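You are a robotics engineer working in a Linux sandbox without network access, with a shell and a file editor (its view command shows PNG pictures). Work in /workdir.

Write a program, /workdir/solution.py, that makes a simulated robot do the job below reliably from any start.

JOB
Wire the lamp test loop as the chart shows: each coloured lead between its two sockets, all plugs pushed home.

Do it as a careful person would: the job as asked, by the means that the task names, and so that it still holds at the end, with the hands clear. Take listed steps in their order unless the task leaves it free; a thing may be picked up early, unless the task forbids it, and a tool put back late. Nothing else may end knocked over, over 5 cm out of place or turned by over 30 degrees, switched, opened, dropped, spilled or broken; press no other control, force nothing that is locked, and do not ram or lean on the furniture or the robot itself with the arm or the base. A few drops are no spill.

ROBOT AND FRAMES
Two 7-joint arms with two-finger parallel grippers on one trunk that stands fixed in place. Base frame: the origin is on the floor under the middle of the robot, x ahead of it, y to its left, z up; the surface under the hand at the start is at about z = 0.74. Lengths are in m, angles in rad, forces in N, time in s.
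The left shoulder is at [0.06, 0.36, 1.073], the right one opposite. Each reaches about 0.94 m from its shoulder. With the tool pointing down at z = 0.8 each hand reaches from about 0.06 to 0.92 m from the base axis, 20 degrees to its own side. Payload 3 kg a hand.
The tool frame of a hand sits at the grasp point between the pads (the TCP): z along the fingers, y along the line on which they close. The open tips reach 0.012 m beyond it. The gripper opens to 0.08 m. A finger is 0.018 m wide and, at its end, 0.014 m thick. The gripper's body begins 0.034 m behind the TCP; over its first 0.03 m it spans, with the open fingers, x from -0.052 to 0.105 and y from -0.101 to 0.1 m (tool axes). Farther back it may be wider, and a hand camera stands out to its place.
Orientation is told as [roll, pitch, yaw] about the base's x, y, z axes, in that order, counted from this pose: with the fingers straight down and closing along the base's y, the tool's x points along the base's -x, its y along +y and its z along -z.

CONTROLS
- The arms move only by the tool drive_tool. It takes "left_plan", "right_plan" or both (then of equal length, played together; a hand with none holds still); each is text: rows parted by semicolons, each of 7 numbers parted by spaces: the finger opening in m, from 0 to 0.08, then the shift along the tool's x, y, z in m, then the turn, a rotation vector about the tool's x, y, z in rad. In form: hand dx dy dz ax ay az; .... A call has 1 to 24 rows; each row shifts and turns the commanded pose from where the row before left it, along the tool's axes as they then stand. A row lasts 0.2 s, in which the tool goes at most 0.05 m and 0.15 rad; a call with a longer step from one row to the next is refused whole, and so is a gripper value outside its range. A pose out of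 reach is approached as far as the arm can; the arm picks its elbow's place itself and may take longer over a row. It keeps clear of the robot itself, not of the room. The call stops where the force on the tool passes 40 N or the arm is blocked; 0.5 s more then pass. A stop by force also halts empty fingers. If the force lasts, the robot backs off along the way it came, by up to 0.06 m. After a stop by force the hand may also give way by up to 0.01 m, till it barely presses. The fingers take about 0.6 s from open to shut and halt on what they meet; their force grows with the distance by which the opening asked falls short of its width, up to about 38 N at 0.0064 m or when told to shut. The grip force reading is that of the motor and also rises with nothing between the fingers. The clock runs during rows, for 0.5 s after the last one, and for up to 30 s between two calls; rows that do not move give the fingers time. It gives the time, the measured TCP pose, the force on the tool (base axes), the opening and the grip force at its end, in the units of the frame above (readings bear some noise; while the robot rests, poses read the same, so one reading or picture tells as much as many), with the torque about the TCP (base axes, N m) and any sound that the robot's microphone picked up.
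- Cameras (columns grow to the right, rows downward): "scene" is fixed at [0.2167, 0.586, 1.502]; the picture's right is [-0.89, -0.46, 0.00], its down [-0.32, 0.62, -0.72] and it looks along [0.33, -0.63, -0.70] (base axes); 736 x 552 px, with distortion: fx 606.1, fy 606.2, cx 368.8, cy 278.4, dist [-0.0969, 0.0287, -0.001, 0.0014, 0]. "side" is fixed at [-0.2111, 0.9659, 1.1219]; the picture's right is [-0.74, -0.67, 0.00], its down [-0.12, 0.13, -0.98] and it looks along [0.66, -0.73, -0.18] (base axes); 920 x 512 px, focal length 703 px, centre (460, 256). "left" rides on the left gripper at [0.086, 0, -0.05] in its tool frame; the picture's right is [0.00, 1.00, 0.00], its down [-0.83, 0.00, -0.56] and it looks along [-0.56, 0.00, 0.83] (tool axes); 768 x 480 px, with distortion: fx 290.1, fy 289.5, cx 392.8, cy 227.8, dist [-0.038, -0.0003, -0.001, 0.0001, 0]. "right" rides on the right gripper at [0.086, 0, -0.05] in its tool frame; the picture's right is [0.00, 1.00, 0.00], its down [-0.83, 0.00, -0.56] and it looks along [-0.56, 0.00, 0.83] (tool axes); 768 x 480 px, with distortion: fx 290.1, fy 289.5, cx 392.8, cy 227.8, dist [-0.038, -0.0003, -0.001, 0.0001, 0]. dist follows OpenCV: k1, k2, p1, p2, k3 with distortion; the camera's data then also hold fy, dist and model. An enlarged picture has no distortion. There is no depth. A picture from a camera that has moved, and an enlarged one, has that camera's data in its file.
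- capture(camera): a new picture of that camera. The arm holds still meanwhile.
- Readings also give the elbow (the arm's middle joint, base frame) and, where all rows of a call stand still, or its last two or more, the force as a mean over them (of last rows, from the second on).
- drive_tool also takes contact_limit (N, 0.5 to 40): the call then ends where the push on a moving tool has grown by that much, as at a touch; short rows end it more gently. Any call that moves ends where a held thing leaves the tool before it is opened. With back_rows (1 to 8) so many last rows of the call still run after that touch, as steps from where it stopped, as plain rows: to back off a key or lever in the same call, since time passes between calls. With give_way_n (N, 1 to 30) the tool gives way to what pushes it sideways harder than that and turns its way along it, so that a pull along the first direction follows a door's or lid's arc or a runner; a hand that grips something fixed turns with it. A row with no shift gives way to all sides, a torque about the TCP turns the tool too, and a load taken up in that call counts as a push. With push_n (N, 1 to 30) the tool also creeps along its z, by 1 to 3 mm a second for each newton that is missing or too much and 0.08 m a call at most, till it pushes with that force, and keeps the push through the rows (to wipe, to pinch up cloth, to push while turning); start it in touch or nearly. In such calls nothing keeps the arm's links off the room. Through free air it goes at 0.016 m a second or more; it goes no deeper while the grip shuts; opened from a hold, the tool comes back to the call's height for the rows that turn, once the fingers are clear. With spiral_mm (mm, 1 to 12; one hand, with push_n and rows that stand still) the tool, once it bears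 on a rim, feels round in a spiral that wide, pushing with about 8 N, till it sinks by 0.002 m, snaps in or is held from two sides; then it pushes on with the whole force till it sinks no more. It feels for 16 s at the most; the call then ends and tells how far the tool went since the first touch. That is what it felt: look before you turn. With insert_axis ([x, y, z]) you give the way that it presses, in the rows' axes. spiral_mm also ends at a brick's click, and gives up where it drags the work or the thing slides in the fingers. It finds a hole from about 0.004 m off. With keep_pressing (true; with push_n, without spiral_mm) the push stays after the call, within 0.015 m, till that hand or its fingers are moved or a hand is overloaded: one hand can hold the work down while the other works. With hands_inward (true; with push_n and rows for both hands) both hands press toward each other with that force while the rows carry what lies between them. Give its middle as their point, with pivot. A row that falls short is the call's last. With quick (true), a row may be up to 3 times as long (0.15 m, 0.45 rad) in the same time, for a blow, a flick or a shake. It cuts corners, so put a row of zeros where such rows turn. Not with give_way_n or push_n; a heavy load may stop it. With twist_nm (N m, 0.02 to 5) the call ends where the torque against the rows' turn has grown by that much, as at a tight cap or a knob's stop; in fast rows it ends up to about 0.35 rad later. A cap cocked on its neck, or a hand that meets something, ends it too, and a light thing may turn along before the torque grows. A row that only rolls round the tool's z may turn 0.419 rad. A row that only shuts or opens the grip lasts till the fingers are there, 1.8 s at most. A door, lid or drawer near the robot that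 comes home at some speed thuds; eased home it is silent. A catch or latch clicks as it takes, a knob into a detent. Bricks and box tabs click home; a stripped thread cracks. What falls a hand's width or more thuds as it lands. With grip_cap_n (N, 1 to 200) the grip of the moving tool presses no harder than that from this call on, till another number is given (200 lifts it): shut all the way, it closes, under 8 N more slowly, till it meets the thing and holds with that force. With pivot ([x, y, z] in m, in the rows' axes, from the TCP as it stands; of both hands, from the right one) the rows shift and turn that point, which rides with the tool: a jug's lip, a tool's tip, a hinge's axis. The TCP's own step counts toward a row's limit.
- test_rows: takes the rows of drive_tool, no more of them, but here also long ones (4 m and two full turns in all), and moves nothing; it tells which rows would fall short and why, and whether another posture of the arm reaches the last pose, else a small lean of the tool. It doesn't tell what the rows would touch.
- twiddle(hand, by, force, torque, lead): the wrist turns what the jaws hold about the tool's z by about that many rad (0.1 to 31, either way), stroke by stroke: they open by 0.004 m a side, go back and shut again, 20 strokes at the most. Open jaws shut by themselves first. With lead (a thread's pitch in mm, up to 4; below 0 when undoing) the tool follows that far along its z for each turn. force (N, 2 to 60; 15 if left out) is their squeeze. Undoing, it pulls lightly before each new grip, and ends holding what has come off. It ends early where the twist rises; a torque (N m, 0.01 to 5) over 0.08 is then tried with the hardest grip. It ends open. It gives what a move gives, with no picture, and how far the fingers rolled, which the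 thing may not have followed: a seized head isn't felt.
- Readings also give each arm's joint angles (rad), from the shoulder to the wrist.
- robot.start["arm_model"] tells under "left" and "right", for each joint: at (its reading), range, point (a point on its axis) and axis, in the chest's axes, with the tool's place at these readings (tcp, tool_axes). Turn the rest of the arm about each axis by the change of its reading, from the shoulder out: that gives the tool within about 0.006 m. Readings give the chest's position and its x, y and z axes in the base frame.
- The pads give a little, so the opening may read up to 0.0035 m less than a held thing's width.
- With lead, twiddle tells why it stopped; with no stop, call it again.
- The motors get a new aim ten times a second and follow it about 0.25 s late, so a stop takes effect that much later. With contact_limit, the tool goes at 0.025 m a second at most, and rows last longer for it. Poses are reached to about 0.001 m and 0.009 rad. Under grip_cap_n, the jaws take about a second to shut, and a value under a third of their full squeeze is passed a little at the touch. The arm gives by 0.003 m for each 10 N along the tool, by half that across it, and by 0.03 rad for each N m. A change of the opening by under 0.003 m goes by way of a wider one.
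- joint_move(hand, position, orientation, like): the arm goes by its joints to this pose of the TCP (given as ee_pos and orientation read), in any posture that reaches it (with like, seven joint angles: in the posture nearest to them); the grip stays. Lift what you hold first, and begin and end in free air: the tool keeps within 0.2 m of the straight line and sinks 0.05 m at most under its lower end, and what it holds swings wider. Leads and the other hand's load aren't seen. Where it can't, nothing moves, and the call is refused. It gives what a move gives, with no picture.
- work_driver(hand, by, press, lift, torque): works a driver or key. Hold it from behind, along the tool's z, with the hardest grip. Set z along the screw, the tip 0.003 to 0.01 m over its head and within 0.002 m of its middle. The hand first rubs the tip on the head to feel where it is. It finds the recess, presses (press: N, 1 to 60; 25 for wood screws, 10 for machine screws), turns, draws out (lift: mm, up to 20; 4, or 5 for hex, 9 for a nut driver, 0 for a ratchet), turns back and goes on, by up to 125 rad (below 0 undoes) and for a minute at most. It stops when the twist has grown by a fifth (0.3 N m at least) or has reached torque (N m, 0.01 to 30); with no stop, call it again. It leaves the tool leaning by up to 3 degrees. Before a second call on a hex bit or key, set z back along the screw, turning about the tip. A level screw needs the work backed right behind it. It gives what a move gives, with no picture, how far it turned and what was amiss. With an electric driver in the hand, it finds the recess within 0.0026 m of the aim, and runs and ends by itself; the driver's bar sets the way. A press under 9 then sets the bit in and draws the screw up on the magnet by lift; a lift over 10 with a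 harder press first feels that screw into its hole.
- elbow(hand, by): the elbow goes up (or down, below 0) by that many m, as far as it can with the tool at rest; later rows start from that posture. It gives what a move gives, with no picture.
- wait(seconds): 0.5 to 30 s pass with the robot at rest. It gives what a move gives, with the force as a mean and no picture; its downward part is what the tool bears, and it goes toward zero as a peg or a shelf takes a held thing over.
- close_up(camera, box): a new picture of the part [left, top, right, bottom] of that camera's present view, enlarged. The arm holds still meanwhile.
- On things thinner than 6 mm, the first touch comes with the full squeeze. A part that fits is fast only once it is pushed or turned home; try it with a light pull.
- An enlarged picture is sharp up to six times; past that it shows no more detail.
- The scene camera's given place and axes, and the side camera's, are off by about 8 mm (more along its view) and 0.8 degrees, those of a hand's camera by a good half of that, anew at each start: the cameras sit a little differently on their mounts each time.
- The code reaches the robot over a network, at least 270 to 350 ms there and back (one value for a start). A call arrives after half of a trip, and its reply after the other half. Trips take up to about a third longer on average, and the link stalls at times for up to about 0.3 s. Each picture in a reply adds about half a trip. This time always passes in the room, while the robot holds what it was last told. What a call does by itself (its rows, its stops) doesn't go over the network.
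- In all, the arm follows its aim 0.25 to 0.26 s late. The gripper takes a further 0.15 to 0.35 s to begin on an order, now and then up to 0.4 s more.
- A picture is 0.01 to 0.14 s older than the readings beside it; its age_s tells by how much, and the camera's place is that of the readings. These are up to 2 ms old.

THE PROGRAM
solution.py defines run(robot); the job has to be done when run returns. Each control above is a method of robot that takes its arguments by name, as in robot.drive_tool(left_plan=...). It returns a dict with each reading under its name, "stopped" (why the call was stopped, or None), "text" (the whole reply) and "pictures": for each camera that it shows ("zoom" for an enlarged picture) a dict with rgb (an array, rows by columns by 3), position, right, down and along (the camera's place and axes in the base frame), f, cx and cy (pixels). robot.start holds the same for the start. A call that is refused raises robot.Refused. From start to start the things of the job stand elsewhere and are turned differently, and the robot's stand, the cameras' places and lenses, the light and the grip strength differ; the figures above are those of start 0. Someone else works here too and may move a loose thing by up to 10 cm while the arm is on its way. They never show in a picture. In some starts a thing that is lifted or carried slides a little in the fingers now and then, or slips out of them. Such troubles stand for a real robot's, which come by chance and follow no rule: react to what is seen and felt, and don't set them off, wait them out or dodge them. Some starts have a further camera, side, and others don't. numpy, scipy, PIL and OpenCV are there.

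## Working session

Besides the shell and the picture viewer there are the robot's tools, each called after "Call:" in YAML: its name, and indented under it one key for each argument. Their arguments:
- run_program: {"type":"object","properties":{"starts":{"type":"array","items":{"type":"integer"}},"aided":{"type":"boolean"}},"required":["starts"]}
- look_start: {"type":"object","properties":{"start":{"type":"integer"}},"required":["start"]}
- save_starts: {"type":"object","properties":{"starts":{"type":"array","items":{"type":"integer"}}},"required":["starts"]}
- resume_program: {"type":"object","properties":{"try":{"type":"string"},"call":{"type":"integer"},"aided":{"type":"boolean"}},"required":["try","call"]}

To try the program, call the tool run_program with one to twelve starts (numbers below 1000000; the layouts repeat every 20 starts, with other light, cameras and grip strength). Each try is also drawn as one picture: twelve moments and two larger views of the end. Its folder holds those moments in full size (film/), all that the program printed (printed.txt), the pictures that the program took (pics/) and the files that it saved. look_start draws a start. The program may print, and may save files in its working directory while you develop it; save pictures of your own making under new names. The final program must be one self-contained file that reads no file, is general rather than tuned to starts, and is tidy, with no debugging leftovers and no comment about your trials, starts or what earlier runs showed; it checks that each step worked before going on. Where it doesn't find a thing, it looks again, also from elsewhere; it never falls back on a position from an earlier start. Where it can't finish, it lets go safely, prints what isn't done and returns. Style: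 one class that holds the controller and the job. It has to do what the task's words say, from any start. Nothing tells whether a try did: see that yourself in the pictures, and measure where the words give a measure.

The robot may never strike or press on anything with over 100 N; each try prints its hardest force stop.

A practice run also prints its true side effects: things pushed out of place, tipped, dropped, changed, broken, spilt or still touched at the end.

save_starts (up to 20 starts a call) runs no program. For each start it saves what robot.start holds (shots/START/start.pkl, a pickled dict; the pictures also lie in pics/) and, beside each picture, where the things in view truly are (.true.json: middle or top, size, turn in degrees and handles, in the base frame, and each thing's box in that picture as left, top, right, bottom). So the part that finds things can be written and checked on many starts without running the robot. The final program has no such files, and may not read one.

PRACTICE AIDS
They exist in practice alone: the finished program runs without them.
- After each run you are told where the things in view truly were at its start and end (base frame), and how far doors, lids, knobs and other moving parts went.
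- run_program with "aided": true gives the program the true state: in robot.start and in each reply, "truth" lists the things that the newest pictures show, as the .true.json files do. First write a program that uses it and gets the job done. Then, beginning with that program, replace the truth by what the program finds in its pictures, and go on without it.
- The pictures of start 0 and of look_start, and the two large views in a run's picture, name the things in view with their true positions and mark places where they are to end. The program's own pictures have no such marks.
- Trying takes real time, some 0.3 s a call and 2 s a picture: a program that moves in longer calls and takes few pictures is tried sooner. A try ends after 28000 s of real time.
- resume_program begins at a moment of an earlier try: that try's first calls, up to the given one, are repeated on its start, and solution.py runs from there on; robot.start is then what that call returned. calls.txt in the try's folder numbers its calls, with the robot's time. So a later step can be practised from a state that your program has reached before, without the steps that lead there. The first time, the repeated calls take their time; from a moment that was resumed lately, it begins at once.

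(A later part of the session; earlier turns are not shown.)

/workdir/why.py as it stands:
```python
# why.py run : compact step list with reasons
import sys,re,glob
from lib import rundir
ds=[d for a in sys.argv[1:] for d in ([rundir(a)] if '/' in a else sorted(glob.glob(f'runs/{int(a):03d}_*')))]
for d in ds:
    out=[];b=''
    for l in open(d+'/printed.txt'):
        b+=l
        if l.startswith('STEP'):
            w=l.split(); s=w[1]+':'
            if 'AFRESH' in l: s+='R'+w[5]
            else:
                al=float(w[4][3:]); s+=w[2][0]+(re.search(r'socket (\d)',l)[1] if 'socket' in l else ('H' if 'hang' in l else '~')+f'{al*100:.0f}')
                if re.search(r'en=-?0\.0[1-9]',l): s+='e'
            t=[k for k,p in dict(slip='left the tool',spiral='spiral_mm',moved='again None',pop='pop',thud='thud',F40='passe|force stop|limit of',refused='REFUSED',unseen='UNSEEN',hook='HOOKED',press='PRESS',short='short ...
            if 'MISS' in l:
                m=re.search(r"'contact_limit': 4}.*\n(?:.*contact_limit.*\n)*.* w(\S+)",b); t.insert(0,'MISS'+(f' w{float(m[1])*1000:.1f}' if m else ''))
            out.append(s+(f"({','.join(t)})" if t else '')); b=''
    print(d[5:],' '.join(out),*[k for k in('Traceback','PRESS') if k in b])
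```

```bash
cd /workdir && cat src/a_geometry.py
```

```text
"""Wire the lamp test loop: read the chart, then plug each lead into its two sockets."""
from functools import cache
from itertools import product
from types import SimpleNamespace

import cv2
import numpy as np
from scipy.ndimage import map_coordinates
from scipy.optimize import least_squares
from scipy.spatial.transform import Rotation

SIDE = {"left": 1, "right": -1}
OTHER = {"left": "right", "right": "left"}
COLOURS = ("red", "yellow", "green", "blue")
LEAD_TINTS = np.array([[0.70, -0.30, -0.40], [0.50, 0.31, -0.81],
                       [-0.28, 0.34, -0.06], [-0.38, -0.05, 0.43]])
EX, EY, EZ = np.eye(3)
DEG = np.pi / 180
FINGERS_DOWN = np.diag([-1.0, 1.0, -1.0])
TABLE = 0.74
WIDE = 0.08

SOCKET_COUNT = 2 * len(COLOURS)
DISC_RADIUS = 0.009
BOX_HEIGHT = 0.095
CABLE_RADIUS = 0.002
LEAD_LENGTH = 0.5
STIFF_LENGTH = 0.07
# How high a seated plug's cable runs over the table, by distance from the boxes.
ARCH = ((0.05, 0.13, 0.21), (0.041, 0.019, 0.004))
CELL = 0.001
CABLE_STEP = 0.005

# A plug's outline: distances behind the pin's tip, and the radius there.
PIN, COLLAR_END, BARREL_END, PLUG_LENGTH = 0.0175, 0.023, 0.043, 0.0565
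COLLAR_RADIUS, BARREL_RADIUS = 0.007, 0.0065
PLUG_STATIONS = (PIN, COLLAR_END, 0.025, BARREL_END, 0.0486, PLUG_LENGTH)
PLUG_RADII = (COLLAR_RADIUS, COLLAR_RADIUS, 0.0063, BARREL_RADIUS, 0.0037, 0.0027)
GRIP_STATION = 0.036

CARRY_HEIGHT = 0.13
HANG_HEIGHT = LEAD_LENGTH + 0.05
HANG_ROOM = 0.3
PULL_LIMIT = 12
LEAN = 15 * DEG
STEP_LIMIT = 48
# Places on the side of a finger that the camera sees: out from the pad's face, and along the tool.
FINGER_FACE = np.vstack([np.linspace((0.018, -0.03), (0.007, -0.008), 22),
                         np.linspace((0.007, -0.008), (0.005, 0.009), 17),
                         np.linspace((0.002, -0.007), (0.002, 0.007), 14)])
# The corners of a hand's body, wrist and camera in its tool frame.
HAND_OUTLINE = np.array(
    [(x, y, -0.034) for x in (-0.019, 0.019) for y in np.linspace(-0.102, 0.102, 13)]
    + [(x, y, -0.07) for x in (-0.026, 0.026) for y in (-0.102, 0.102)]
    + [(-0.052, y, -0.0435) for y in np.linspace(-0.04, 0.04, 5)]
    + [(x, y, -0.038) for x in (0.07, 0.105) for y in (-0.025, 0.0, 0.025)])


# ---------------------------------------------------------------- poses and arms

def pose(position, yaw=0.0, lean=0.0):
    """A tool pose as (x, y, z, yaw, lean); a positive lean points the fingers forward."""
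    return np.array([*position, yaw, lean], float)


def tool_axes(p):
    cy, sy, cl, sl = np.cos(p[3]), np.sin(p[3]), np.cos(p[4]), np.sin(p[4])
    return np.array([[-cy * cl, -sy, cy * sl], [-sy * cl, cy, sy * sl], [-sl, 0.0, -cl]])


def shifted(p, shift):
    return p + np.array([*shift, 0.0, 0.0])


def at_height(p, height):
    return pose((p[0], p[1], TABLE + height), p[3], p[4])


def touch_height(lean):
    """The TCP's height over the table when the fingertips touch it."""
    return 0.0125 * np.cos(lean) + 0.008 * abs(np.sin(lean))


def heading(angle):
    return np.stack([np.cos(angle), np.sin(angle)], -1)


def angle_of(vector):
    return np.arctan2(vector[..., 1], vector[..., 0])


def wrapped(angle):
    return (angle + np.pi) % (2 * np.pi) - np.pi


def rotation_between(a, b):
    """The rotation vector, in the axes a, that turns them into the axes b."""
    return Rotation.from_matrix(a.T @ b).as_rotvec()


def step_count(a, b, step, turn=0.13):
    lengths = np.linalg.norm(b[:3] - a[:3]) / step, np.linalg.norm(b[3:] - a[3:]) / turn
    return max(1, int(np.ceil(max(lengths))))


def slide_path(start, goal):
    """Poses that take a hand to a goal just clear of the table, and turn it only there."""
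    lifted, over = shifted(start, 0.012 * EZ), shifted(goal, 0.008 * EZ)
    unturned = pose(over[:3], *start[3:])
    return [*np.linspace(lifted, unturned, 6), *np.linspace(unturned, over, 6)[1:], goal]


def forward(arm, joints):
    """Joint places, Jacobian, TCP and tool axes of an arm at these joint angles."""
    turn, shift = np.eye(3), arm.origin
    points, axes = np.empty((7, 3)), np.empty((7, 3))
    turns = Rotation.from_rotvec(arm.axes * (joints - arm.at)[:, None]).as_matrix()
    for i in range(7):
        points[i], axes[i] = turn @ arm.points[i] + shift, turn @ arm.axes[i]
        turn = turn @ turns[i]
        shift = points[i] - turn @ arm.points[i]
    tcp = turn @ arm.tcp + shift
    return points, np.vstack([np.cross(axes, tcp - points).T, axes.T]), tcp, turn @ arm.tool


def pose_error(p, tcp, axes):
    return np.r_[p[:3] - tcp, axes @ rotation_between(axes, tool_axes(p))]


def posture(arm, p):
    """Joint angles for a pose with the elbow up and clear of the joints' limits, or None."""
    bearing = angle_of(p[:2] - arm.points[0, :2])
    joints = np.array([-arm.side * bearing, 0.3, 0.0, 1.8, 0.0, 1.0, arm.side * (p[3] - bearing)])
    for _ in range(25):
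        points, jacobian, tcp, axes = forward(arm, joints)
        error = pose_error(p, tcp, axes)
        excess = joints - np.clip(joints, arm.limits[:, 0] + 0.1, arm.limits[:, 1] - 0.1)
        weights = np.where(excess, 0.03, [0, 0, 0.006, 0, 0.002, 0, 0])
        rows = [jacobian, np.diag(weights)]
        wishes = [error, -weights * np.where(excess, excess, joints)]
        outward = points[3, 1] - points[0, 1]
        if arm.side * outward > 0:
            elbow_rates = np.cross(jacobian[3:].T, points[3] - points)[:, 1] * (np.arange(7) < 3)
            rows.append(0.1 * elbow_rates)
            wishes.append([-0.1 * outward])
        change = np.linalg.lstsq(np.vstack(rows), np.concatenate(wishes), rcond=None)[0]
        if np.abs(change).max() < 0.05 and np.abs(error).max() < 0.002:
            break
        joints = joints + change * min(0.9, 0.5 / np.abs(change).max())
    return joints if np.abs(error).max() < 0.004 and is_easy(arm, joints, points) else None


def is_easy(arm, joints, points):
    """Whether the arm is off its limits, not stretched, and has its elbow in."""
    return (np.all(np.abs(joints - arm.limits.mean(1)) < np.ptp(arm.limits, axis=1) / 2 - 0.03)
            and joints[3] > 0.85 and arm.side * (points[3, 1] - points[0, 1]) < 0.025)


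def can_follow(arm, joints, path):
    """Whether the arm stays at ease along these poses, moving its joints as little as it can."""
    for a, b in zip(path, path[1:]):
        for p in np.linspace(a, b, step_count(a, b, 0.04) + 1)[1:]:
            for _ in range(3):
                points, jacobian, tcp, axes = forward(arm, joints)
                error = pose_error(p, tcp, axes)
                joints = joints + np.linalg.lstsq(jacobian, error, rcond=None)[0]
            if np.abs(error).max() > 0.002 or not is_easy(arm, joints, points):
                return False
    return True


# ---------------------------------------------------------------- cameras

def make_view(picture, mount):
    """A picture with its camera, corrected by the mount's shift and turn."""
    u, _, vt = np.linalg.svd(np.array([picture["right"], picture["down"], picture["along"]]).T)
    axes = u @ vt
    return SimpleNamespace(
        picture=picture,
        position=np.array(picture["position"]) + axes @ mount[:3],
        axes=axes @ Rotation.from_rotvec(mount[3:]).as_matrix(),
        focal=np.array([picture["f"], picture.get("fy", picture["f"])]),
        centre=np.array([picture["cx"], picture["cy"]]),
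        dist=np.array(picture.get("dist", np.zeros(5)), float))


def project(view, points):
    local = (np.asarray(points) - view.position) @ view.axes
    depth = np.maximum(local[..., 2], 1e-4)
    x, y = local[..., 0] / depth, local[..., 1] / depth
    k1, k2, p1, p2 = view.dist[:4]
    r2 = np.minimum(x * x + y * y, 6.0)
    gain = 1 + k1 * r2 + k2 * r2 * r2
    bent = [x * gain + 2 * p1 * x * y + p2 * (r2 + 2 * x * x),
            y * gain + p1 * (r2 + 2 * y * y) + 2 * p2 * x * y]
    return np.stack(bent, -1) * view.focal + view.centre


def read_pixels(image, pixels):
    """An image's values at a two-dimensional array of (column, row) places; zero outside."""
    pixels = pixels.astype(np.float32)
    return cv2.remap(np.asarray(image, np.float32), pixels[..., 0], pixels[..., 1],
                     cv2.INTER_LINEAR)


def sample(view, points):
    return read_pixels(view.picture["rgb"], project(view, points))


def tint(rgb):
    """A colour apart from its brightness: the logarithms of its channels less their mean."""
    logs = np.log(np.asarray(rgb, np.float32) + 8)
    return logs - logs.mean(-1, keepdims=True)


def ramp(value, low, high):
    return np.clip((value - low) / (high - low), 0, 1)


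def disc(width):
    return cv2.getStructuringElement(cv2.MORPH_ELLIPSE, (width, width))


def peaks(score, least, radius):
    """Rows and columns of the local maxima above a least score, the best first."""
    highest = cv2.dilate(score, np.ones((2 * radius + 1,) * 2, np.uint8))
    found = np.argwhere((score >= highest) & (score > least))
    return found[np.argsort(-score[tuple(found.T)])]


# ---------------------------------------------------------------- sockets and chart

def disc_score(grey, radius):
    """How much each place looks like a dark disc of this radius on a light ground."""
    half = int(round(radius * 1.3))
    template = np.clip(np.hypot(*np.mgrid[-half:half + 1, -half:half + 1]) - radius + 0.5, 0, 1)
    score = cv2.matchTemplate(grey, template.astype(np.float32), cv2.TM_CCOEFF_NORMED)
    return np.pad(score, half)


def stands_in_pairs(places):
    """Whether these places along a line form evenly spaced pairs."""
    gaps = np.maximum(np.diff(places), 1)
    ratios = np.r_[gaps[1::2] / gaps[:-1:2], gaps[1::2] / gaps[2::2]]
    return ratios.min() > 1.05 and ratios.max() < 1.25 * ratios.min()


def disc_rows(view, slopes, radii, least):
    """Each row of eight discs ahead of a camera, as rays and colours from left to right.

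    The colours are given relative to the light ground between the discs.
    """
    down, left = np.mgrid[slopes[0]:slopes[1]:0.0025, 1.6:-1.6:-0.0025]
    rays = np.stack([np.ones_like(down), left, -down], -1)
    image = sample(view, view.position + rays)
    score = np.max([disc_score(image.min(-1), r) for r in np.geomspace(*radii, 9)], 0)
    found = peaks(score * image.any(-1), least, 8)[:60]
    found = found[np.argsort(found[:, 1])]
    smooth = cv2.blur(image, (3, 3))
    for i, first in enumerate(found):
        for last in found[i + SOCKET_COUNT - 1:]:
            slope = (last[0] - first[0]) / max(1, last[1] - first[1])
            on_line = np.abs(found[:, 0] - first[0] - slope * (found[:, 1] - first[1])) < 3
            row = found[on_line & (found[:, 1] >= first[1]) & (found[:, 1] <= last[1])]
            if len(row) == SOCKET_COUNT and stands_in_pairs(row[:, 1]):
                ground = np.median(smooth[tuple((row[::2] + row[1::2]).T // 2)], 0)
                yield rays[tuple(row.T)], tint(smooth[tuple(row.T)]) - tint(ground)


def socket_rays(view):
    """Directions from the camera to the row of red and black sockets, left to right, or None."""
    for rays, tints in disc_rows(view, (0.25, 1.25), (6, 18), 0.86):
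        if np.all(np.abs(tints[::2, 0] - tints[1::2, 0]) > 0.25):
            return rays
    return None


def chart_colours(view):
    """The colour that the chart gives to each socket from left to right, or None."""
    hues = LEAD_TINTS / np.linalg.norm(LEAD_TINTS, axis=1, keepdims=True)
    for _, tints in disc_rows(view, (-0.3, 0.6), (4, 12), 0.72):
        likeness = tints @ hues.T / np.linalg.norm(tints, axis=1, keepdims=True)
        names = [COLOURS[k] for k in likeness.argmax(1)]
        if likeness.max(1).min() > 0.8 and all(names.count(colour) == 2 for colour in COLOURS):
            return names
    return None


def crossing(origins, rays):
    """The point nearest to all of these lines."""
    across = [np.eye(3) - np.outer(r, r) / (r @ r) for r in rays]
    return np.linalg.solve(sum(across), sum(a @ o for a, o in zip(across, origins)))


def socket_pixel(view, guess, reach):
    """The pixel of the centre of the socket near this place, or None if it isn't wholly seen."""
    cell = 0.0005
    span = np.arange(-DISC_RADIUS * 1.3 - reach, DISC_RADIUS * 1.3 + reach, cell)
    grid = guess + span[None, :, None] * EY + span[:, None, None] * EZ
    score = disc_score(sample(view, grid)[..., 1], DISC_RADIUS / cell)
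    if score.max() < 0.7:
        return None
    centre = grid[np.unravel_index(score.argmax(), score.shape)]
    spokes = np.c_[np.zeros(48), heading(np.arange(48) * np.pi / 24)]
    radii = DISC_RADIUS * np.linspace(0.65, 1.3, 40)
    design = np.c_[spokes[:, 1:], np.ones(48)]
    for _ in range(2):
        profile = sample(view, centre + spokes[:, None] * radii[:, None])[..., 1]
        dark, light = np.median(profile[:, 0]), np.median(profile[:, -1])
        if light - dark < 10:
            return None
        inside = np.clip(2 * (light - profile) / (light - dark) - 0.5, 0, 1)
        rim = radii[0] + np.ptp(radii) * inside.mean(1)
        fit = np.linalg.lstsq(design, rim, rcond=None)[0]
        centre = centre + [0, fit[0], fit[1]]
    return project(view, centre) if np.abs(rim - design @ fit).max() < 0.0008 else None


def fit_sockets(shots, guesses):
    """Fit both cameras' mounts and the sockets' places to (hand, picture) pairs, or None."""
    def unpack(x):
        return dict(zip(SIDE, x[:12].reshape(2, 6))), x[12:].reshape(-1, 3)

    def residuals(x, seen):
        mounts, places = unpack(x)
        pixels = [project(make_view(picture, mounts[hand]), places) for hand, picture in shots]
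        return np.concatenate([pixels[i][k] - pixel for i, k, pixel in seen] + [x[:12] * 20])

    x = np.r_[np.zeros(12), np.mean(list(guesses.values()), 0).ravel()]
    for reach in (0.02, 0.006):
        mounts = unpack(x)[0]
        seen = [(i, k, socket_pixel(make_view(picture, mounts[hand]), place, reach))
                for i, (hand, picture) in enumerate(shots) for k, place in enumerate(guesses[hand])]
        seen = [sight for sight in seen if sight[2] is not None]
        fit = least_squares(residuals, x, args=(seen,), loss="soft_l1", f_scale=0.3, x_scale=0.01)
        x, guesses = fit.x, dict.fromkeys(SIDE, unpack(fit.x)[1])
    counts = np.bincount([k for _, k, _ in seen], minlength=SOCKET_COUNT)
    if counts.min() < 3 or np.percentile(np.abs(fit.fun), 80) > 0.5:
        return None
    return unpack(x)
```

```bash
cd /workdir && cat src/c_leads.py src/d_control.py; sed -n 255,272p src/e_job.py
```

```text
# ---------------------------------------------------------------- leads on the table

def lead_masks(image, ground):
    """For each lead, how surely each pixel has its colour rather than the ground's or a grey."""
    def apart(tints):
        return tints - np.clip(tints @ ground / (ground @ ground + 1e-3), 0, 1)[..., None] * ground

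    offset, masks = apart(tint(image)), {}
    length = np.linalg.norm(offset, axis=-1) + 1e-6
    for colour, lead in zip(COLOURS, apart(LEAD_TINTS)):
        share = offset @ lead / (lead @ lead)
        likeness = share * np.linalg.norm(lead) / length
        masks[colour] = np.float32(ramp(share, 0.2, 0.5) * ramp(likeness, 0.75, 0.9))
    return masks


def bridged(mask, masks):
    """A lead's mask with the gaps filled where another lead crosses it."""
    crossers = np.max([other for other in masks.values() if other is not mask], 0)
    closed = cv2.morphologyEx(mask, cv2.MORPH_CLOSE, disc(19))
    return np.maximum(mask, np.minimum(closed, cv2.dilate(crossers, disc(5))))


def table_map(view, low, high, arched=False):
    """A view laid on the table between two corners; rows run along x, columns along y.

    Arched, it is laid on the cables that run down from boxes at its far side instead.
    """
    x, y = np.meshgrid(*(np.arange(a, b, CELL) for a, b in zip(low, high)), indexing="ij")
    height = np.interp(high[0] - x, *ARCH) if arched else np.full_like(x, BARREL_RADIUS)
    grid = np.stack([x, y, TABLE + height], -1)
    image = sample(view, grid)
    seen = cv2.erode(np.uint8(image.any(-1)), np.ones((5, 5))) > 0
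    ground = np.median(tint(image[seen]), 0) if seen.any() else np.zeros(3)
    bare = np.linalg.norm(tint(image) - ground, axis=-1) < 0.14
    masks = {colour: mask * seen for colour, mask in lead_masks(image, ground).items()}
    return SimpleNamespace(view=view, origin=np.array(low), ground=ground, seen=seen,
                           bare=bare & seen, masks={c: bridged(masks[c], masks) for c in COLOURS})


def map_values(image, origin, places):
    """A map's values at an array of (x, y) places."""
    cells = np.moveaxis((np.asarray(places) - origin) / CELL, -1, 0)
    return map_coordinates(image, cells, order=1)


def draw_line(image, origin, places, width, value=1.0):
    corners = np.int32(np.round((np.asarray(places) - origin)[:, ::-1] / CELL))
    cv2.polylines(image, [corners], False, value, round(width / CELL))


def draw_plug(image, origin, plug, value=1.0):
    for stations, width in (((0, PLUG_LENGTH), 0.004), ((COLLAR_END, BARREL_END), 0.012)):
        places = plug.place + np.outer(GRIP_STATION - np.array(stations), heading(plug.yaw))
        draw_line(image, origin, places, width, value)


def plug_template(camera, yaw):
    """Weights that match a lying plug; the camera's place is counted from the barrel's middle."""
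    half, fine = 36, 4
    around = heading(np.arange(16) * np.pi / 8)
    ring = around[:, :1] * [-np.sin(yaw), np.cos(yaw), 0] + around[:, 1:] * EZ
    rings = np.array([(GRIP_STATION - station) * np.r_[heading(yaw), 0] + radius * ring
                      for station, radius in zip(PLUG_STATIONS, PLUG_RADII)])
    flat = camera + (rings - camera) * camera[2] / (camera[2] - rings[..., 2:])
    corners = np.int32((flat[..., 1::-1] / CELL + half + 0.5) * fine)
    canvas = np.zeros(((2 * half + 1) * fine,) * 2, np.uint8)
    for pair in zip(corners, corners[1:]):
        cv2.fillConvexPoly(canvas, cv2.convexHull(np.vstack(pair)), 255)
    inside = np.float32(cv2.resize(canvas, None, fx=1 / fine, fy=1 / fine,
                                   interpolation=cv2.INTER_AREA))
    border = cv2.dilate(inside, disc(9)) - inside
    return inside / inside.sum() - 0.7 * border / border.sum()


def mask_without(flat, colour, plugs):
    mask = flat.masks[colour].copy()
    for plug in plugs:
        draw_plug(mask, flat.origin, plug, 0.0)
    return mask


def fit_plug(flat, colour, place, known=()):
    """The plug of this colour, other than the known ones, that best fits a map near a place."""
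    span = np.arange(-46, 47) * CELL
    patch = map_values(mask_without(flat, colour, known), flat.origin,
                       place + np.stack(np.meshgrid(span, span, indexing="ij"), -1))
    camera = flat.view.position - [*place, TABLE + BARREL_RADIUS]

    def match(yaw):
        scores = cv2.matchTemplate(patch, plug_template(camera, yaw), cv2.TM_CCORR)
        cell = np.array(np.unravel_index(scores.argmax(), scores.shape))
        return SimpleNamespace(colour=colour, place=place + (cell - len(scores) // 2) * CELL,
                               yaw=wrapped(yaw), score=scores.max(),
                               slant=np.hypot(*camera[:2]) / camera[2])

    rough = max(map(match, np.arange(0, 360, 12) * DEG), key=lambda plug: plug.score)
    return max(map(match, rough.yaw + np.arange(-8, 9, 2) * DEG), key=lambda plug: plug.score)


def find_plugs(flats, colour, count):
    """Up to so many plugs of a colour that these maps show, the clearest first."""
    plugs = []
    for _ in range(count):
        sightings = []
        for flat in flats:
            blobs = cv2.GaussianBlur(mask_without(flat, colour, plugs), None, 5)
            sightings += [fit_plug(flat, colour, flat.origin + cell * CELL, plugs)
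                          for cell in peaks(blobs[:-5], 0.55, 7)[:6]]
        sightings = [plug for plug in sightings if plug.score > 0.64]
        if sightings:
            plugs.append(max(sightings, key=lambda plug: plug.score - 0.1 * plug.slant))
    return plugs


def shows_seated(flat, socket, colour):
    """Whether a view shows a plug of this colour standing out of a socket, right up to it."""
    stations = np.linspace(COLLAR_END, BARREL_END, 8) - PIN
    back = socket - np.outer(stations, EX) + 0.7 * BARREL_RADIUS * EZ
    return lead_masks(sample(flat.view, back[None]), flat.ground)[colour].mean() > 0.6


def trace_cable(mask, origin, start, yaw):
    """Points, a step apart, along the cable that leaves a place in this direction."""
    ridge = cv2.GaussianBlur(mask, None, 1.5)
    turns = np.array([-21, -14, -7, 0, 7, 14, 21]) * DEG
    paths, yaws, scores, gaps = np.array([[start]]), np.array([yaw]), np.zeros(1), np.zeros(1)
    best, best_score = paths[0], 0.0
    for _ in range(int(LEAD_LENGTH / CABLE_STEP)):
        parents = np.repeat(np.arange(len(paths)), len(turns))
        turn = np.tile(turns, len(paths))
        yaws = yaws[parents] + turn
        ends = paths[parents, -1] + CABLE_STEP * heading(yaws)
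        values = map_values(ridge, origin, ends)
        scores = scores[parents] + values - 0.25 - 2 * turn ** 2
        gaps = np.where(values < 0.25, gaps[parents] + 1, 0)
        order = [i for i in np.argsort(-scores) if gaps[i] < 7]
        if not order:
            break
        states = np.round(np.c_[ends / 0.002, yaws / (7 * DEG)])[order]
        keep = np.array(order)[np.sort(np.unique(states, axis=0, return_index=True)[1])[:40]]
        paths = np.concatenate([paths[parents[keep]], ends[keep, None]], 1)
        yaws, scores, gaps = yaws[keep], scores[keep], gaps[keep]
        if scores[0] > best_score:
            best, best_score = paths[0], scores[0]
    return best


def front_edge(flats):
    """The x at which the table ends toward the robot, or at which the maps do."""
    seen = sum(flat.seen.sum(1) for flat in flats)
    share = sum(flat.bare.sum(1) for flat in flats) / np.maximum(seen, 1)
    return flats[0].origin[0] + CELL * np.cumsum(share - 0.5).argmin()


def trailed(place, start, goals, length):
    """Where a plug ends up when its cable, held that far off, is drawn from start to each goal."""
    places = np.tile(place, (len(goals), 1))
    for share in np.linspace(0, 1, 25):
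        hands = start + share * (goals - start)
        spans = np.linalg.norm(places - hands, axis=1, keepdims=True)
        places = hands + (places - hands) * length / np.maximum(spans, length)
    return places


def after_shift(plug, start, goals, along):
    """A plug's place and yaw, and its cable's turn, with a grip that far behind at each goal."""
    ahead = plug.place - start
    if along > STIFF_LENGTH:
        places = trailed(plug.place, start, goals, along)
        yaws = angle_of(places - goals)
        return places, yaws, wrapped(yaws - angle_of(ahead))
    turns = np.arctan((goals - start) @ heading(plug.yaw + np.pi / 2) / (0.4 * LEAD_LENGTH))
    return goals + np.linalg.norm(ahead) * heading(angle_of(ahead) + turns), plug.yaw + turns, turns


class Wiring:
    """The controller of both arms, and the wiring job."""

    def __init__(self, robot):
        self.robot = robot
        self.state = robot.start
        self.arms = {hand: self.arm_model(hand) for hand in SIDE}
        self.opening = {hand: WIDE for hand in SIDE}
        self.mounts = {hand: np.zeros(6) for hand in SIDE}
        self.aim = {hand: np.zeros(5) for hand in SIDE}
        self.aim = {hand: self.measured(hand) for hand in SIDE}
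        self.start_axes = {hand: self.measured_axes(hand) for hand in SIDE}
        self.sockets = self.face = self.middle = self.chart = self.table = None
        self.snapped, self.plugged = set(), set()
        self.loosened = False
        self.tries = []
        self.slides = dict.fromkeys(COLOURS, 0)

    # ------------------------------------------------------------ readings

    def arm_model(self, hand):
        model = self.state["arm_model"][hand]
        chest = np.array(self.state["chest axes"])
        return SimpleNamespace(
            side=SIDE[hand], origin=np.array(self.state["chest position"]),
            at=np.array(model["at"]), limits=np.array(model["range"]),
            points=np.array(model["point"]) @ chest, axes=np.array(model["axis"]) @ chest,
            tcp=np.array(model["tcp"]) @ chest, tool=(np.array(model["tool_axes"]) @ chest).T)

    def joints(self, hand):
        return np.array(self.state[f"{hand}_joint angles"])

    def measured_axes(self, hand):
        turn = Rotation.from_euler("xyz", self.state[f"{hand}_orientation"])
        return turn.as_matrix() @ FINGERS_DOWN

    def measured(self, hand):
        _, pitch, yaw = self.state[f"{hand}_orientation"]
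        aimed = self.aim[hand][3]
        return pose(self.state[f"{hand}_ee_pos"], aimed + wrapped(yaw - aimed), -pitch)

    def heard(self, sound):
        return sound in self.state["text"].partition("heard")[2]

    def look(self, hand):
        return make_view(self.robot.capture(camera=hand)["pictures"][hand], self.mounts[hand])

    def pixels_of(self, hand, points):
        """Where a hand's camera sees points that are given in its tool frame."""
        start = self.robot.start
        as_at_start = start[f"{hand}_ee_pos"] + points @ self.start_axes[hand].T
        return project(make_view(start["pictures"][hand], self.mounts[hand]), as_at_start)

    def look_at(self, hand, point, zoom):
        """An enlarged view of a point from where the hand is."""
        pixel = self.pixels_of(hand, (point - self.measured(hand)[:3]) @ self.measured_axes(hand))
        size = np.array(self.robot.start["pictures"][hand]["rgb"].shape[1::-1])
        half = size / (2 * zoom)
        pixel = np.clip(pixel, half, size - half)
        box = [int(round(v)) for v in (*(pixel - half), *(pixel + half))]
        reply = self.robot.close_up(camera=hand, box=box)
        return make_view(reply["pictures"]["zoom"], self.mounts[hand])

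    # ------------------------------------------------------------ motion

    def play(self, plans, **options):
        """Play rows (shift and turn) for one or both hands; False if the robot stopped early."""
        for first in range(0, len(next(iter(plans.values()))), 24):
            texts = {
                f"{hand}_plan": "; ".join(
                    " ".join(f"{v:.6f}" for v in (self.opening[hand], *row))
                    for row in rows[first:first + 24])
                for hand, rows in plans.items()}
            self.state = self.robot.drive_tool(**texts, **options)
            self.loosened |= self.heard("pop")
            if self.state["stopped"]:
                return False
        return True

    def move(self, paths, step=0.04, settle=0, **options):
        """Drive each given hand through its list of poses, all in step."""
        paths = {hand: [self.measured(hand), *path] for hand, path in paths.items()}
        counts = np.max([[step_count(a, b, step) for a, b in zip(path, path[1:])]
                         for path in paths.values()], 0)
        plans = {}
        for hand, path in paths.items():
            place, axes, rows = path[0][:3], self.measured_axes(hand), []
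            for a, b, count in zip(path, path[1:], counts):
                for p in np.linspace(a, b, count + 1)[1:]:
                    rows.append([*((p[:3] - place) @ axes), *rotation_between(axes, tool_axes(p))])
                    place, axes = p[:3], tool_axes(p)
            plans[hand] = rows + [[0.0] * 6] * settle
            self.aim[hand] = path[-1]
        return self.play(plans, **options)

    def nudge(self, hand, shift, step=0.004, settle=0, ease=False, **options):
        """Shift the commanded pose by a vector in the base frame; eased, it ends slowly."""
        count = max(1, int(np.ceil(np.linalg.norm(shift) / step)))
        shares = -np.diff(np.linspace(1, 0, count + 1) ** (2 if ease else 1))
        row = [*(np.asarray(shift) @ self.measured_axes(hand)), 0.0, 0.0, 0.0]
        return self.play({hand: np.outer([*shares, *[0.0] * settle], row)}, **options)

    def set_fingers(self, hand, opening):
        self.opening[hand] = opening
        for _ in range(2):
            if self.play({hand: np.zeros((2, 6))}):
                break

    def swing(self, hand, p):
        """Go through free air to a pose, by the joints and into an easy posture."""
        joints = posture(self.arms[hand], p)
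        if joints is None:
            return False
        if np.abs(joints - self.joints(hand)).max() > 0.01:
            try:
                self.state = self.robot.joint_move(
                    hand=hand, position=p[:3].tolist(), like=joints.tolist(),
                    orientation=[0.0, -float(p[4]), float(wrapped(p[3]))])
            except self.robot.Refused:
                return False
        self.aim[hand] = p
        return np.linalg.norm(self.measured(hand)[:3] - p[:3]) < 0.01

    def side_by_side(self, x, y, height, yaw, lean):
        """Bring both hands, a safe way apart, to either side of a place, and look from there."""
        goals = {hand: pose((x, y + 0.19 * side, TABLE + height), yaw, lean)
                 for hand, side in SIDE.items()}
        for hand in sorted(SIDE, key=lambda h: SIDE[h] * (self.measured(OTHER[h]) - goals[h])[1]):
            self.swing(hand, goals[hand])
        return {hand: self.look(hand) for hand in SIDE}

    def park(self, hand):
        return self.swing(hand, pose((0.39, 0.36 * SIDE[hand], TABLE + 0.32)))

    # ------------------------------------------------------------ sockets and chart

    def sight_sockets(self, hand, shots):
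        """Where one hand's uncalibrated camera puts the sockets, or None; adds to the shots."""
        self.park(OTHER[hand])
        origins, rays = [], []
        for x, y, height in ((0.43, 0.06, 0.24), (0.43, -0.06, 0.24), (0.40, 0.0, 0.29),
                             (0.52, 0.0, 0.24), (0.43, 0.16, 0.22), (0.46, 0.10, 0.28)):
            self.swing(hand, pose((x, y * SIDE[hand] - 0.02, TABLE + height), 0.0, LEAN))
            view = self.look(hand)
            row = socket_rays(view)
            if row is not None:
                shots.append((hand, view.picture))
                origins.append(view.position)
                rays.append(row)
            if len(rays) == 2:
                self.park(hand)
                return np.array([crossing(origins, pair) for pair in zip(*rays)])
        return None

    def find_sockets(self):
        """Find the row of sockets and calibrate both hand cameras on it."""
        shots = []
        guesses = {hand: self.sight_sockets(hand, shots) for hand in SIDE}
        found = [places for places in guesses.values() if places is not None]
        if not found:
            return False
        guesses = {hand: found[0] if places is None else places for hand, places in guesses.items()}
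        x, y, _ = np.mean(found, (0, 1))
        for lift in (0.0, 0.02, 0.04):
            for back, aside, height, yaw, lean in (
                    (0.12, 0.02, 0.16, 45, 15), (0.07, 0.0, 0.13, 0, 22),
                    (0.12, 0.05, 0.16, -45, 15), (0.10, 0.03, 0.15, 0, -12)):
                views = self.side_by_side(x - back, y + aside, height + lift, yaw * DEG, lean * DEG)
                shots += [(hand, view.picture) for hand, view in views.items()]
            fit = fit_sockets(shots, guesses)
            if fit:
                self.mounts, self.sockets = fit
                self.face, self.middle = self.sockets[:, 0].min(), self.sockets[:, 1].mean()
                return True
        return False

    def read_chart(self):
        """Read each socket's lead from the chart behind the boxes, until two views agree."""
        readings = []
        for aside, height, lean in ((-0.10, 0.27, 44), (0.19, 0.27, 44), (0.0, 0.31, 44),
                                    (0.24, 0.25, 50), (-0.05, 0.25, 50), (0.12, 0.31, 40)):
            y = np.clip(self.middle + aside, -0.14, 0.18)
            for view in self.side_by_side(self.face - 0.08, y, height, 0.0, lean * DEG).values():
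                reading = chart_colours(view)
                if reading and reading in readings:
                    self.chart = reading
                    return True
                readings.append(reading)
        return False
    def seated_grip(self, hand, socket):
        return SimpleNamespace(hand=hand, plug=None, along=0.0, pose=self.seat_pose(socket),
                               opening=0.025, slide=np.zeros(3))

    def drawing_plans(self, socket):
        """The ways to draw a plug from this socket and lay its lead out afresh."""
        seat, table = self.seat_pose(socket), self.table
        others = np.max([mask for c, mask in table.masks.items() if c != self.chart[socket]], 0)
        for hand, side, aside in product(self.hands_for(socket), (-1, 1), (0.11, 0.18, 0.25, 0.32)):
            top = at_height(shifted(seat, [-0.05, side * aside, 0]), HANG_HEIGHT)
            if abs(top[1] - self.middle) < HANG_ROOM and self.reaches(hand, top):
                landing = np.array([self.face - 0.125, seat[1] + 0.85 * side * aside])
                around = landing + np.mgrid[-0.04:0.04:CELL, -0.05:0.05:CELL].T
                cost = (2.2 + 0.5 * (socket in self.plugged) + 2 * abs(aside - 0.215)
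                        + 2 * map_values(others, table.origin, around).mean()
                        + 2 * (self.wear(seat[:2]) + self.wear(landing)))
                yield SimpleNamespace(act=self.lay_afresh, grip=self.seated_grip(hand, socket),
                                      socket=socket, top=top, landing=landing, cost=cost)
```

```bash
cd /workdir && cat devtail.py; python3 why.py 25/62 | cut -c1-260 | head -60
```

```text
import pickle,time,traceback
np.set_printoptions(precision=4,suppress=True,linewidth=170)
class Spy:
    def __init__(s,r): s.r=r; s.start=r.start; s.Refused=r.Refused; s.n=0; s.np=0
    def __getattr__(s,name):
        f=getattr(s.r,name)
        def g(**k):
            s.n+=1
            try: o=f(**k)
            except s.Refused as e:
                print(f'  #{s.n} {name} REFUSED',e,{a:b for a,b in k.items() if 'plan' not in a}); raise
            if name in('capture','close_up'):
                s.np+=1
                for p in o['pictures'].values(): p['n']=s.np
                print(f'  #{s.n} pic{s.np}',k['camera']); return o
            hs=[h for h in SIDE if k.get('hand')==h or h+'_plan' in k]
            extra=[l for l in o['text'].split('\n') if l and not l.startswith(('left_','right_','chest','time','stop')) and 'allow' not in l]
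            print(f"  #{s.n} {name[:5]} t={o.get('time_s')}",*[f"{h[0]} {o[h+'_ee_pos']} o{np.round(np.array(o[h+'_orientation'])/DEG).astype(int)} F{o[h+'_contact_force']} w{o[h+'_width']} e{o[h+'_elbow'][1]}" for h in hs],{a:b for a,b in k.items() if a in('contact_limit','push_n','spiral_mm')} or '',short(o['stopped']),extra or '')
            return o
        return g
def light(v):
    p={k:x for k,x in v.picture.items() if k!='rgb'}
    return SimpleNamespace(**{**vars(v),'picture':p})
def describe(plan):
    if plan is None: return 'NO PLAN'
    g=plan.grip
    if g.plug is None: return f"AFRESH {g.hand} socket {plan.socket} top {plan.top[:3].round(3)} cost={plan.cost:.2f}"
    return f"{g.plug.colour} {g.hand[0]} al={g.along:.3f} at {g.pose[:2].round(3)} yaw={g.pose[3]/DEG:.0f} sk={g.skew/DEG:.0f} en={g.slide[:2]@heading(g.plug.yaw):.2f} {plan.act.__name__} l={g.pose[4]/DEG:.0f} c={plan.cost:.2f}/{g.cost:.2f} -> "+(f"socket {plan.socket}" if hasattr(plan,'socket') else f"{plan.goal[:2].round(3)} yaw={plan.goal[3]/DEG:.0f}")
def slim(p): return SimpleNamespace(**{k:v for k,v in vars(p).items() if k not in('others','free')})
def short(t):
    if not t: return ''
    t=t.split('; the commanded')[0].replace('stopped in row ','STOP r').replace(' (left hand)','').replace(' (right hand)','')
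    return t.replace('the force on the tool changed by as much as was asked','touch').replace(' (the readings are from after the stop)','')

class Dev(Wiring):
    def __init__(s,r):
        super().__init__(r); st=dict(r.start); st['pictures']={c:{k:v for k,v in p.items() if k!='rgb'} for c,p in st['pictures'].items()}
        s.D={'steps':[],'start':st}
    def side_by_side(s,*a): s.views=super().side_by_side(*a); return s.views
    def read_chart(s):
        s.D.update(sockets=s.sockets,mounts=s.mounts,n0=s.robot.np); r=super().read_chart(); print('CHART',s.chart,round(s.face,4),round(s.middle,4)); return r
    def survey(s,*a):
        super().survey(*a)
        s.D['steps'].append(dict(views={h:light(v) for h,v in s.views.items()},plugs=[slim(p) for p in s.table.plugs],plugged=set(s.plugged),snapped=set(s.snapped),tries=list(s.tries),call=s.robot.n,grip=None))
        if s.plugged!=s.snapped: print('UNSEEN',s.snapped-s.plugged)
    def aim_again(s,g):
        r=super().aim_again(g); print('   again',None if r is None else ((r-g.pose)[:2]*1000).round(1)); return r
    def hooked_side(s,h):
        r=super().hooked_side(h)
        if r: print('HOOKED')
        return r
    def press_again(s): print('PRESS'); super().press_again()
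    def carry_out(s,plan):
        super().carry_out(plan); miss=s.tries[-1][1]>.5
        print(f"STEP {len(s.D['steps'])-1}",describe(plan),'MISS' if miss else '')
        s.D['steps'][-1].update(grip=plan.grip.pose,goal=s.sockets[plan.socket] if hasattr(plan,'socket') else plan.goal,miss=miss)
    def run(s):
        try: super().run()
        except Exception: traceback.print_exc(file=__import__('sys').stdout)
        pickle.dump(s.D,open('log.pkl','wb'))
        print(' '*2600); print('RESULT',sum(st['grip'] is not None for st in s.D['steps']),'steps',sum(c>.5 for _,c in s.tries),'misses',sorted(s.plugged))
025_start62 0:g3 1:g5 2:y1 3:y6 4:bH22 5:bH20(hook) 6:b7e 7:b~5 8:b4(spiral) 9:r~0(MISS w3.6) 10:rH23(MISS) 11:r~4(MISS w1.6,hook) 12:r2(MISS,F40) 13:r2(MISS,moved) 14:r2(MISS,moved) 15:r2(MISS,moved) 16:r2(MISS,moved) 17:r2(MISS,moved) 18:r2(MISS,moved) 19:r2
```

```bash
cd /workdir; python3 why.py 25/62; cat why.py lg.sh; grep STEP runs/025_start62/printed.txt | cut -c1-170
```

```text
025_start62 0:g3 1:g5 2:y1 3:y6 4:bH22 5:bH20(hook) 6:b7e 7:b~5 8:b4(spiral) 9:r~0(MISS w3.6) 10:rH23(MISS) 11:r~4(MISS w1.6,hook) 12:r2(MISS,F40) 13:r2(MISS,moved) 14:r2(MISS,moved) 15:r2(MISS,moved) 16:r2(MISS,moved) 17:r2(MISS,moved) 18:r2(MISS,moved) 19:r2(MISS,moved) 20:r2(MISS,moved) 21:r2(MISS,moved) 22:r2(MISS,moved) 23:rH20 24:r0 25:r~4 26:r2 PRESS
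# why.py run : compact step list with reasons
import sys,re,glob
from lib import rundir
ds=[d for a in sys.argv[1:] for d in ([rundir(a)] if '/' in a else sorted(glob.glob(f'runs/{int(a):03d}_*')))]
for d in ds:
    out=[];b=''
    for l in open(d+'/printed.txt'):
        b+=l
        if l.startswith('STEP'):
            w=l.split(); s=w[1]+':'
            if 'AFRESH' in l: s+='R'+w[5]
            else:
                al=float(w[4][3:]); s+=w[2][0]+(re.search(r'socket (\d)',l)[1] if 'socket' in l else ('H' if 'hang' in l else '~')+f'{al*100:.0f}')
                if re.search(r'en=-?0\.0[1-9]',l): s+='e'
            t=[k for k,p in dict(slip='left the tool',spiral='spiral_mm',moved='again None',pop='pop',thud='thud',F40='passe|force stop|limit of',refused='REFUSED',unseen='UNSEEN',hook='HOOKED',press='PRESS',short='short|blocked').items() if re.search(p,b)]
            if 'MISS' in l:
                m=re.search(r"'contact_limit': 4}.*\n(?:.*contact_limit.*\n)*.* w(\S+)",b); t.insert(0,'MISS'+(f' w{float(m[1])*1000:.1f}' if m else ''))
            out.append(s+(f"({','.join(t)})" if t else '')); b=''
    print(d[5:],' '.join(out),*[k for k in('Traceback','PRESS') if k in b])
# lg.sh run/start step : calls of one step
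d=$(python3 -c "from lib import *;print(rundir('$1'))")
awk -v s="$2" '{b=b"\n"$0} /^STEP/{if($2==s){print b;exit};b=""}' $d/printed.txt | grep -v -E "pic[0-9]|^$" | sed -E "s/ e-?0\.[0-9]+//g; s/ t=[0-9.]+//; s/\{'contact_limit': ([0-9]+)\}/cl\1/; s/ +/ /g; s/, /,/g" | cut -c1-150 | tail -n ${3:-30}
STEP 0 green r al=0.000 at [ 0.558 -0.082] yaw=84 sk=0 en=0.00 plug_in l=15 c=0.26/0.04 -> socket 3 
STEP 1 green r al=0.000 at [ 0.611 -0.069] yaw=24 sk=0 en=0.00 plug_in l=15 c=0.18/0.04 -> socket 5 
STEP 2 yellow l al=0.000 at [0.509 0.173] yaw=-62 sk=0 en=0.00 plug_in l=15 c=0.57/0.04 -> socket 1 
STEP 3 yellow r al=0.000 at [0.657 0.22 ] yaw=14 sk=24 en=0.00 plug_in l=20 c=0.90/0.90 -> socket 6 
STEP 4 blue l al=0.215 at [0.683 0.292] yaw=-90 sk=8 en=0.00 hang_and_lay l=15 c=2.49/0.05 -> [ 0.594 -0.03 ] yaw=95 
STEP 5 blue r al=0.200 at [ 0.6   -0.018] yaw=97 sk=0 en=0.00 hang_and_lay l=15 c=2.44/0.04 -> [0.574 0.05 ] yaw=-89 
STEP 6 blue r al=0.000 at [ 0.547 -0.12 ] yaw=212 sk=-8 en=0.05 plug_in l=15 c=2.44/2.27 -> socket 7 
STEP 7 blue r al=0.050 at [ 0.621 -0.228] yaw=48 sk=0 en=0.00 slide l=15 c=1.76/0.20 -> [ 0.601 -0.193] yaw=37 
STEP 8 blue r al=0.000 at [ 0.558 -0.226] yaw=198 sk=0 en=0.00 plug_in l=15 c=0.30/0.04 -> socket 4 
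STEP 9 red r al=0.000 at [ 0.661 -0.07 ] yaw=-30 sk=24 en=0.00 slide l=15 c=8.80/6.08 -> [ 0.605 -0.013] yaw=-50 MISS
STEP 10 red r al=0.230 at [ 0.685 -0.29 ] yaw=-3 sk=56 en=0.00 hang_and_lay l=15 c=7.33/4.84 -> [0.594 0.01 ] yaw=170 MISS
STEP 11 red r al=0.035 at [ 0.679 -0.1  ] yaw=-9 sk=56 en=0.00 slide l=15 c=7.96/5.22 -> [ 0.608 -0.17 ] yaw=-39 MISS
STEP 12 red r al=0.000 at [ 0.572 -0.164] yaw=174 sk=0 en=0.00 plug_in l=15 c=0.20/0.04 -> socket 2 MISS
STEP 13 red r al=0.000 at [ 0.57  -0.164] yaw=172 sk=0 en=0.00 plug_in l=15 c=0.90/0.74 -> socket 2 MISS
STEP 14 red r al=0.000 at [ 0.57  -0.164] yaw=172 sk=0 en=0.00 plug_in l=15 c=1.60/1.44 -> socket 2 MISS
STEP 15 red r al=0.000 at [ 0.57  -0.164] yaw=172 sk=0 en=0.00 plug_in l=15 c=2.30/2.14 -> socket 2 MISS
STEP 16 red r al=0.000 at [ 0.567 -0.162] yaw=-16 sk=0 en=0.00 plug_in l=15 c=6.83/6.79 -> socket 2 MISS
STEP 17 red r al=0.000 at [ 0.567 -0.162] yaw=-16 sk=0 en=0.00 plug_in l=15 c=7.54/7.50 -> socket 2 MISS
STEP 18 red r al=0.000 at [ 0.567 -0.162] yaw=-16 sk=0 en=0.00 plug_in l=15 c=8.24/8.20 -> socket 2 MISS
STEP 19 red r al=0.000 at [ 0.567 -0.162] yaw=-16 sk=0 en=0.00 plug_in l=15 c=8.92/8.89 -> socket 2 MISS
STEP 20 red r al=0.000 at [ 0.567 -0.162] yaw=-16 sk=0 en=0.00 plug_in l=15 c=9.63/9.59 -> socket 2 MISS
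STEP 21 red r al=0.000 at [ 0.567 -0.162] yaw=-16 sk=0 en=0.00 plug_in l=15 c=10.29/10.26 -> socket 2 MISS
STEP 22 red r al=0.000 at [ 0.567 -0.162] yaw=-16 sk=0 en=0.00 plug_in l=15 c=11.01/10.97 -> socket 2 MISS
STEP 23 red r al=0.200 at [ 0.675 -0.308] yaw=88 sk=-40 en=0.00 hang_and_lay l=15 c=2.64/0.24 -> [ 0.594 -0.11 ] yaw=52 
STEP 24 red l al=0.000 at [0.609 0.134] yaw=52 sk=0 en=0.00 plug_in l=15 c=0.04/0.04 -> socket 0 
STEP 25 red l al=0.035 at [0.641 0.132] yaw=-29 sk=0 en=0.00 slide l=15 c=1.58/0.04 -> [0.591 0.132] yaw=-37 
STEP 26 red l al=0.000 at [0.622 0.109] yaw=-40 sk=8 en=0.00 plug_in l=15 c=0.06/0.06 -> socket 2 
```

```bash
cd /workdir && python3 steps.py 25/62 3 0.6 9:21; cat steps.py | head -40
```

```text
# steps.py run/start ncols scale [first last]
import sys
from core import *
from lib import *
r=sys.argv[1]; n=int(sys.argv[2]); sc=float(sys.argv[3]); ims=[]
def add(r,sel):
    D=pickle.load(open(rundir(r)+'/log.pkl','rb')); S=D['sockets']; face=S[:,0].min(); yc=S[:,1].mean()
    for i in (range(len(D['steps'])) if sel is None else sel):
        if i>=len(D['steps']): break
        st=D['steps'][i]
        im,px=topview([heavy(v,r) for v in st['views'].values()],face,yc,dx=.04,h=340,wd=860)
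        for p in st['plugs']: p.cable=[]; drawplug(im,px,p)
        if st['grip'] is not None:
            g=st['grip']; a=.02*heading(g[3]+np.pi/2)
            cv2.line(im,px(g[:2]-a),px(g[:2]+a),(255,0,255),3); cv2.arrowedLine(im,px(g),px(st['goal']),(255,0,255),1,tipLength=.04)
        im=cv2.resize(im,None,fx=sc,fy=sc,interpolation=cv2.INTER_AREA)
        cv2.putText(im,f"{r} {i}{' MISS' if st.get('miss') else ''}",(5,im.shape[0]-6),0,.5,(255,255,255),1); ims.append(im)
if len(sys.argv)==4: add(r,None)
for k in sys.argv[4:]:
    if '/' in k: r=k
    elif ':' in k: add(r,range(*map(int,k.split(':'))))
    else: add(r,[int(k)])
cv2.imwrite('tmp/m.png',mont(ims,n))
```

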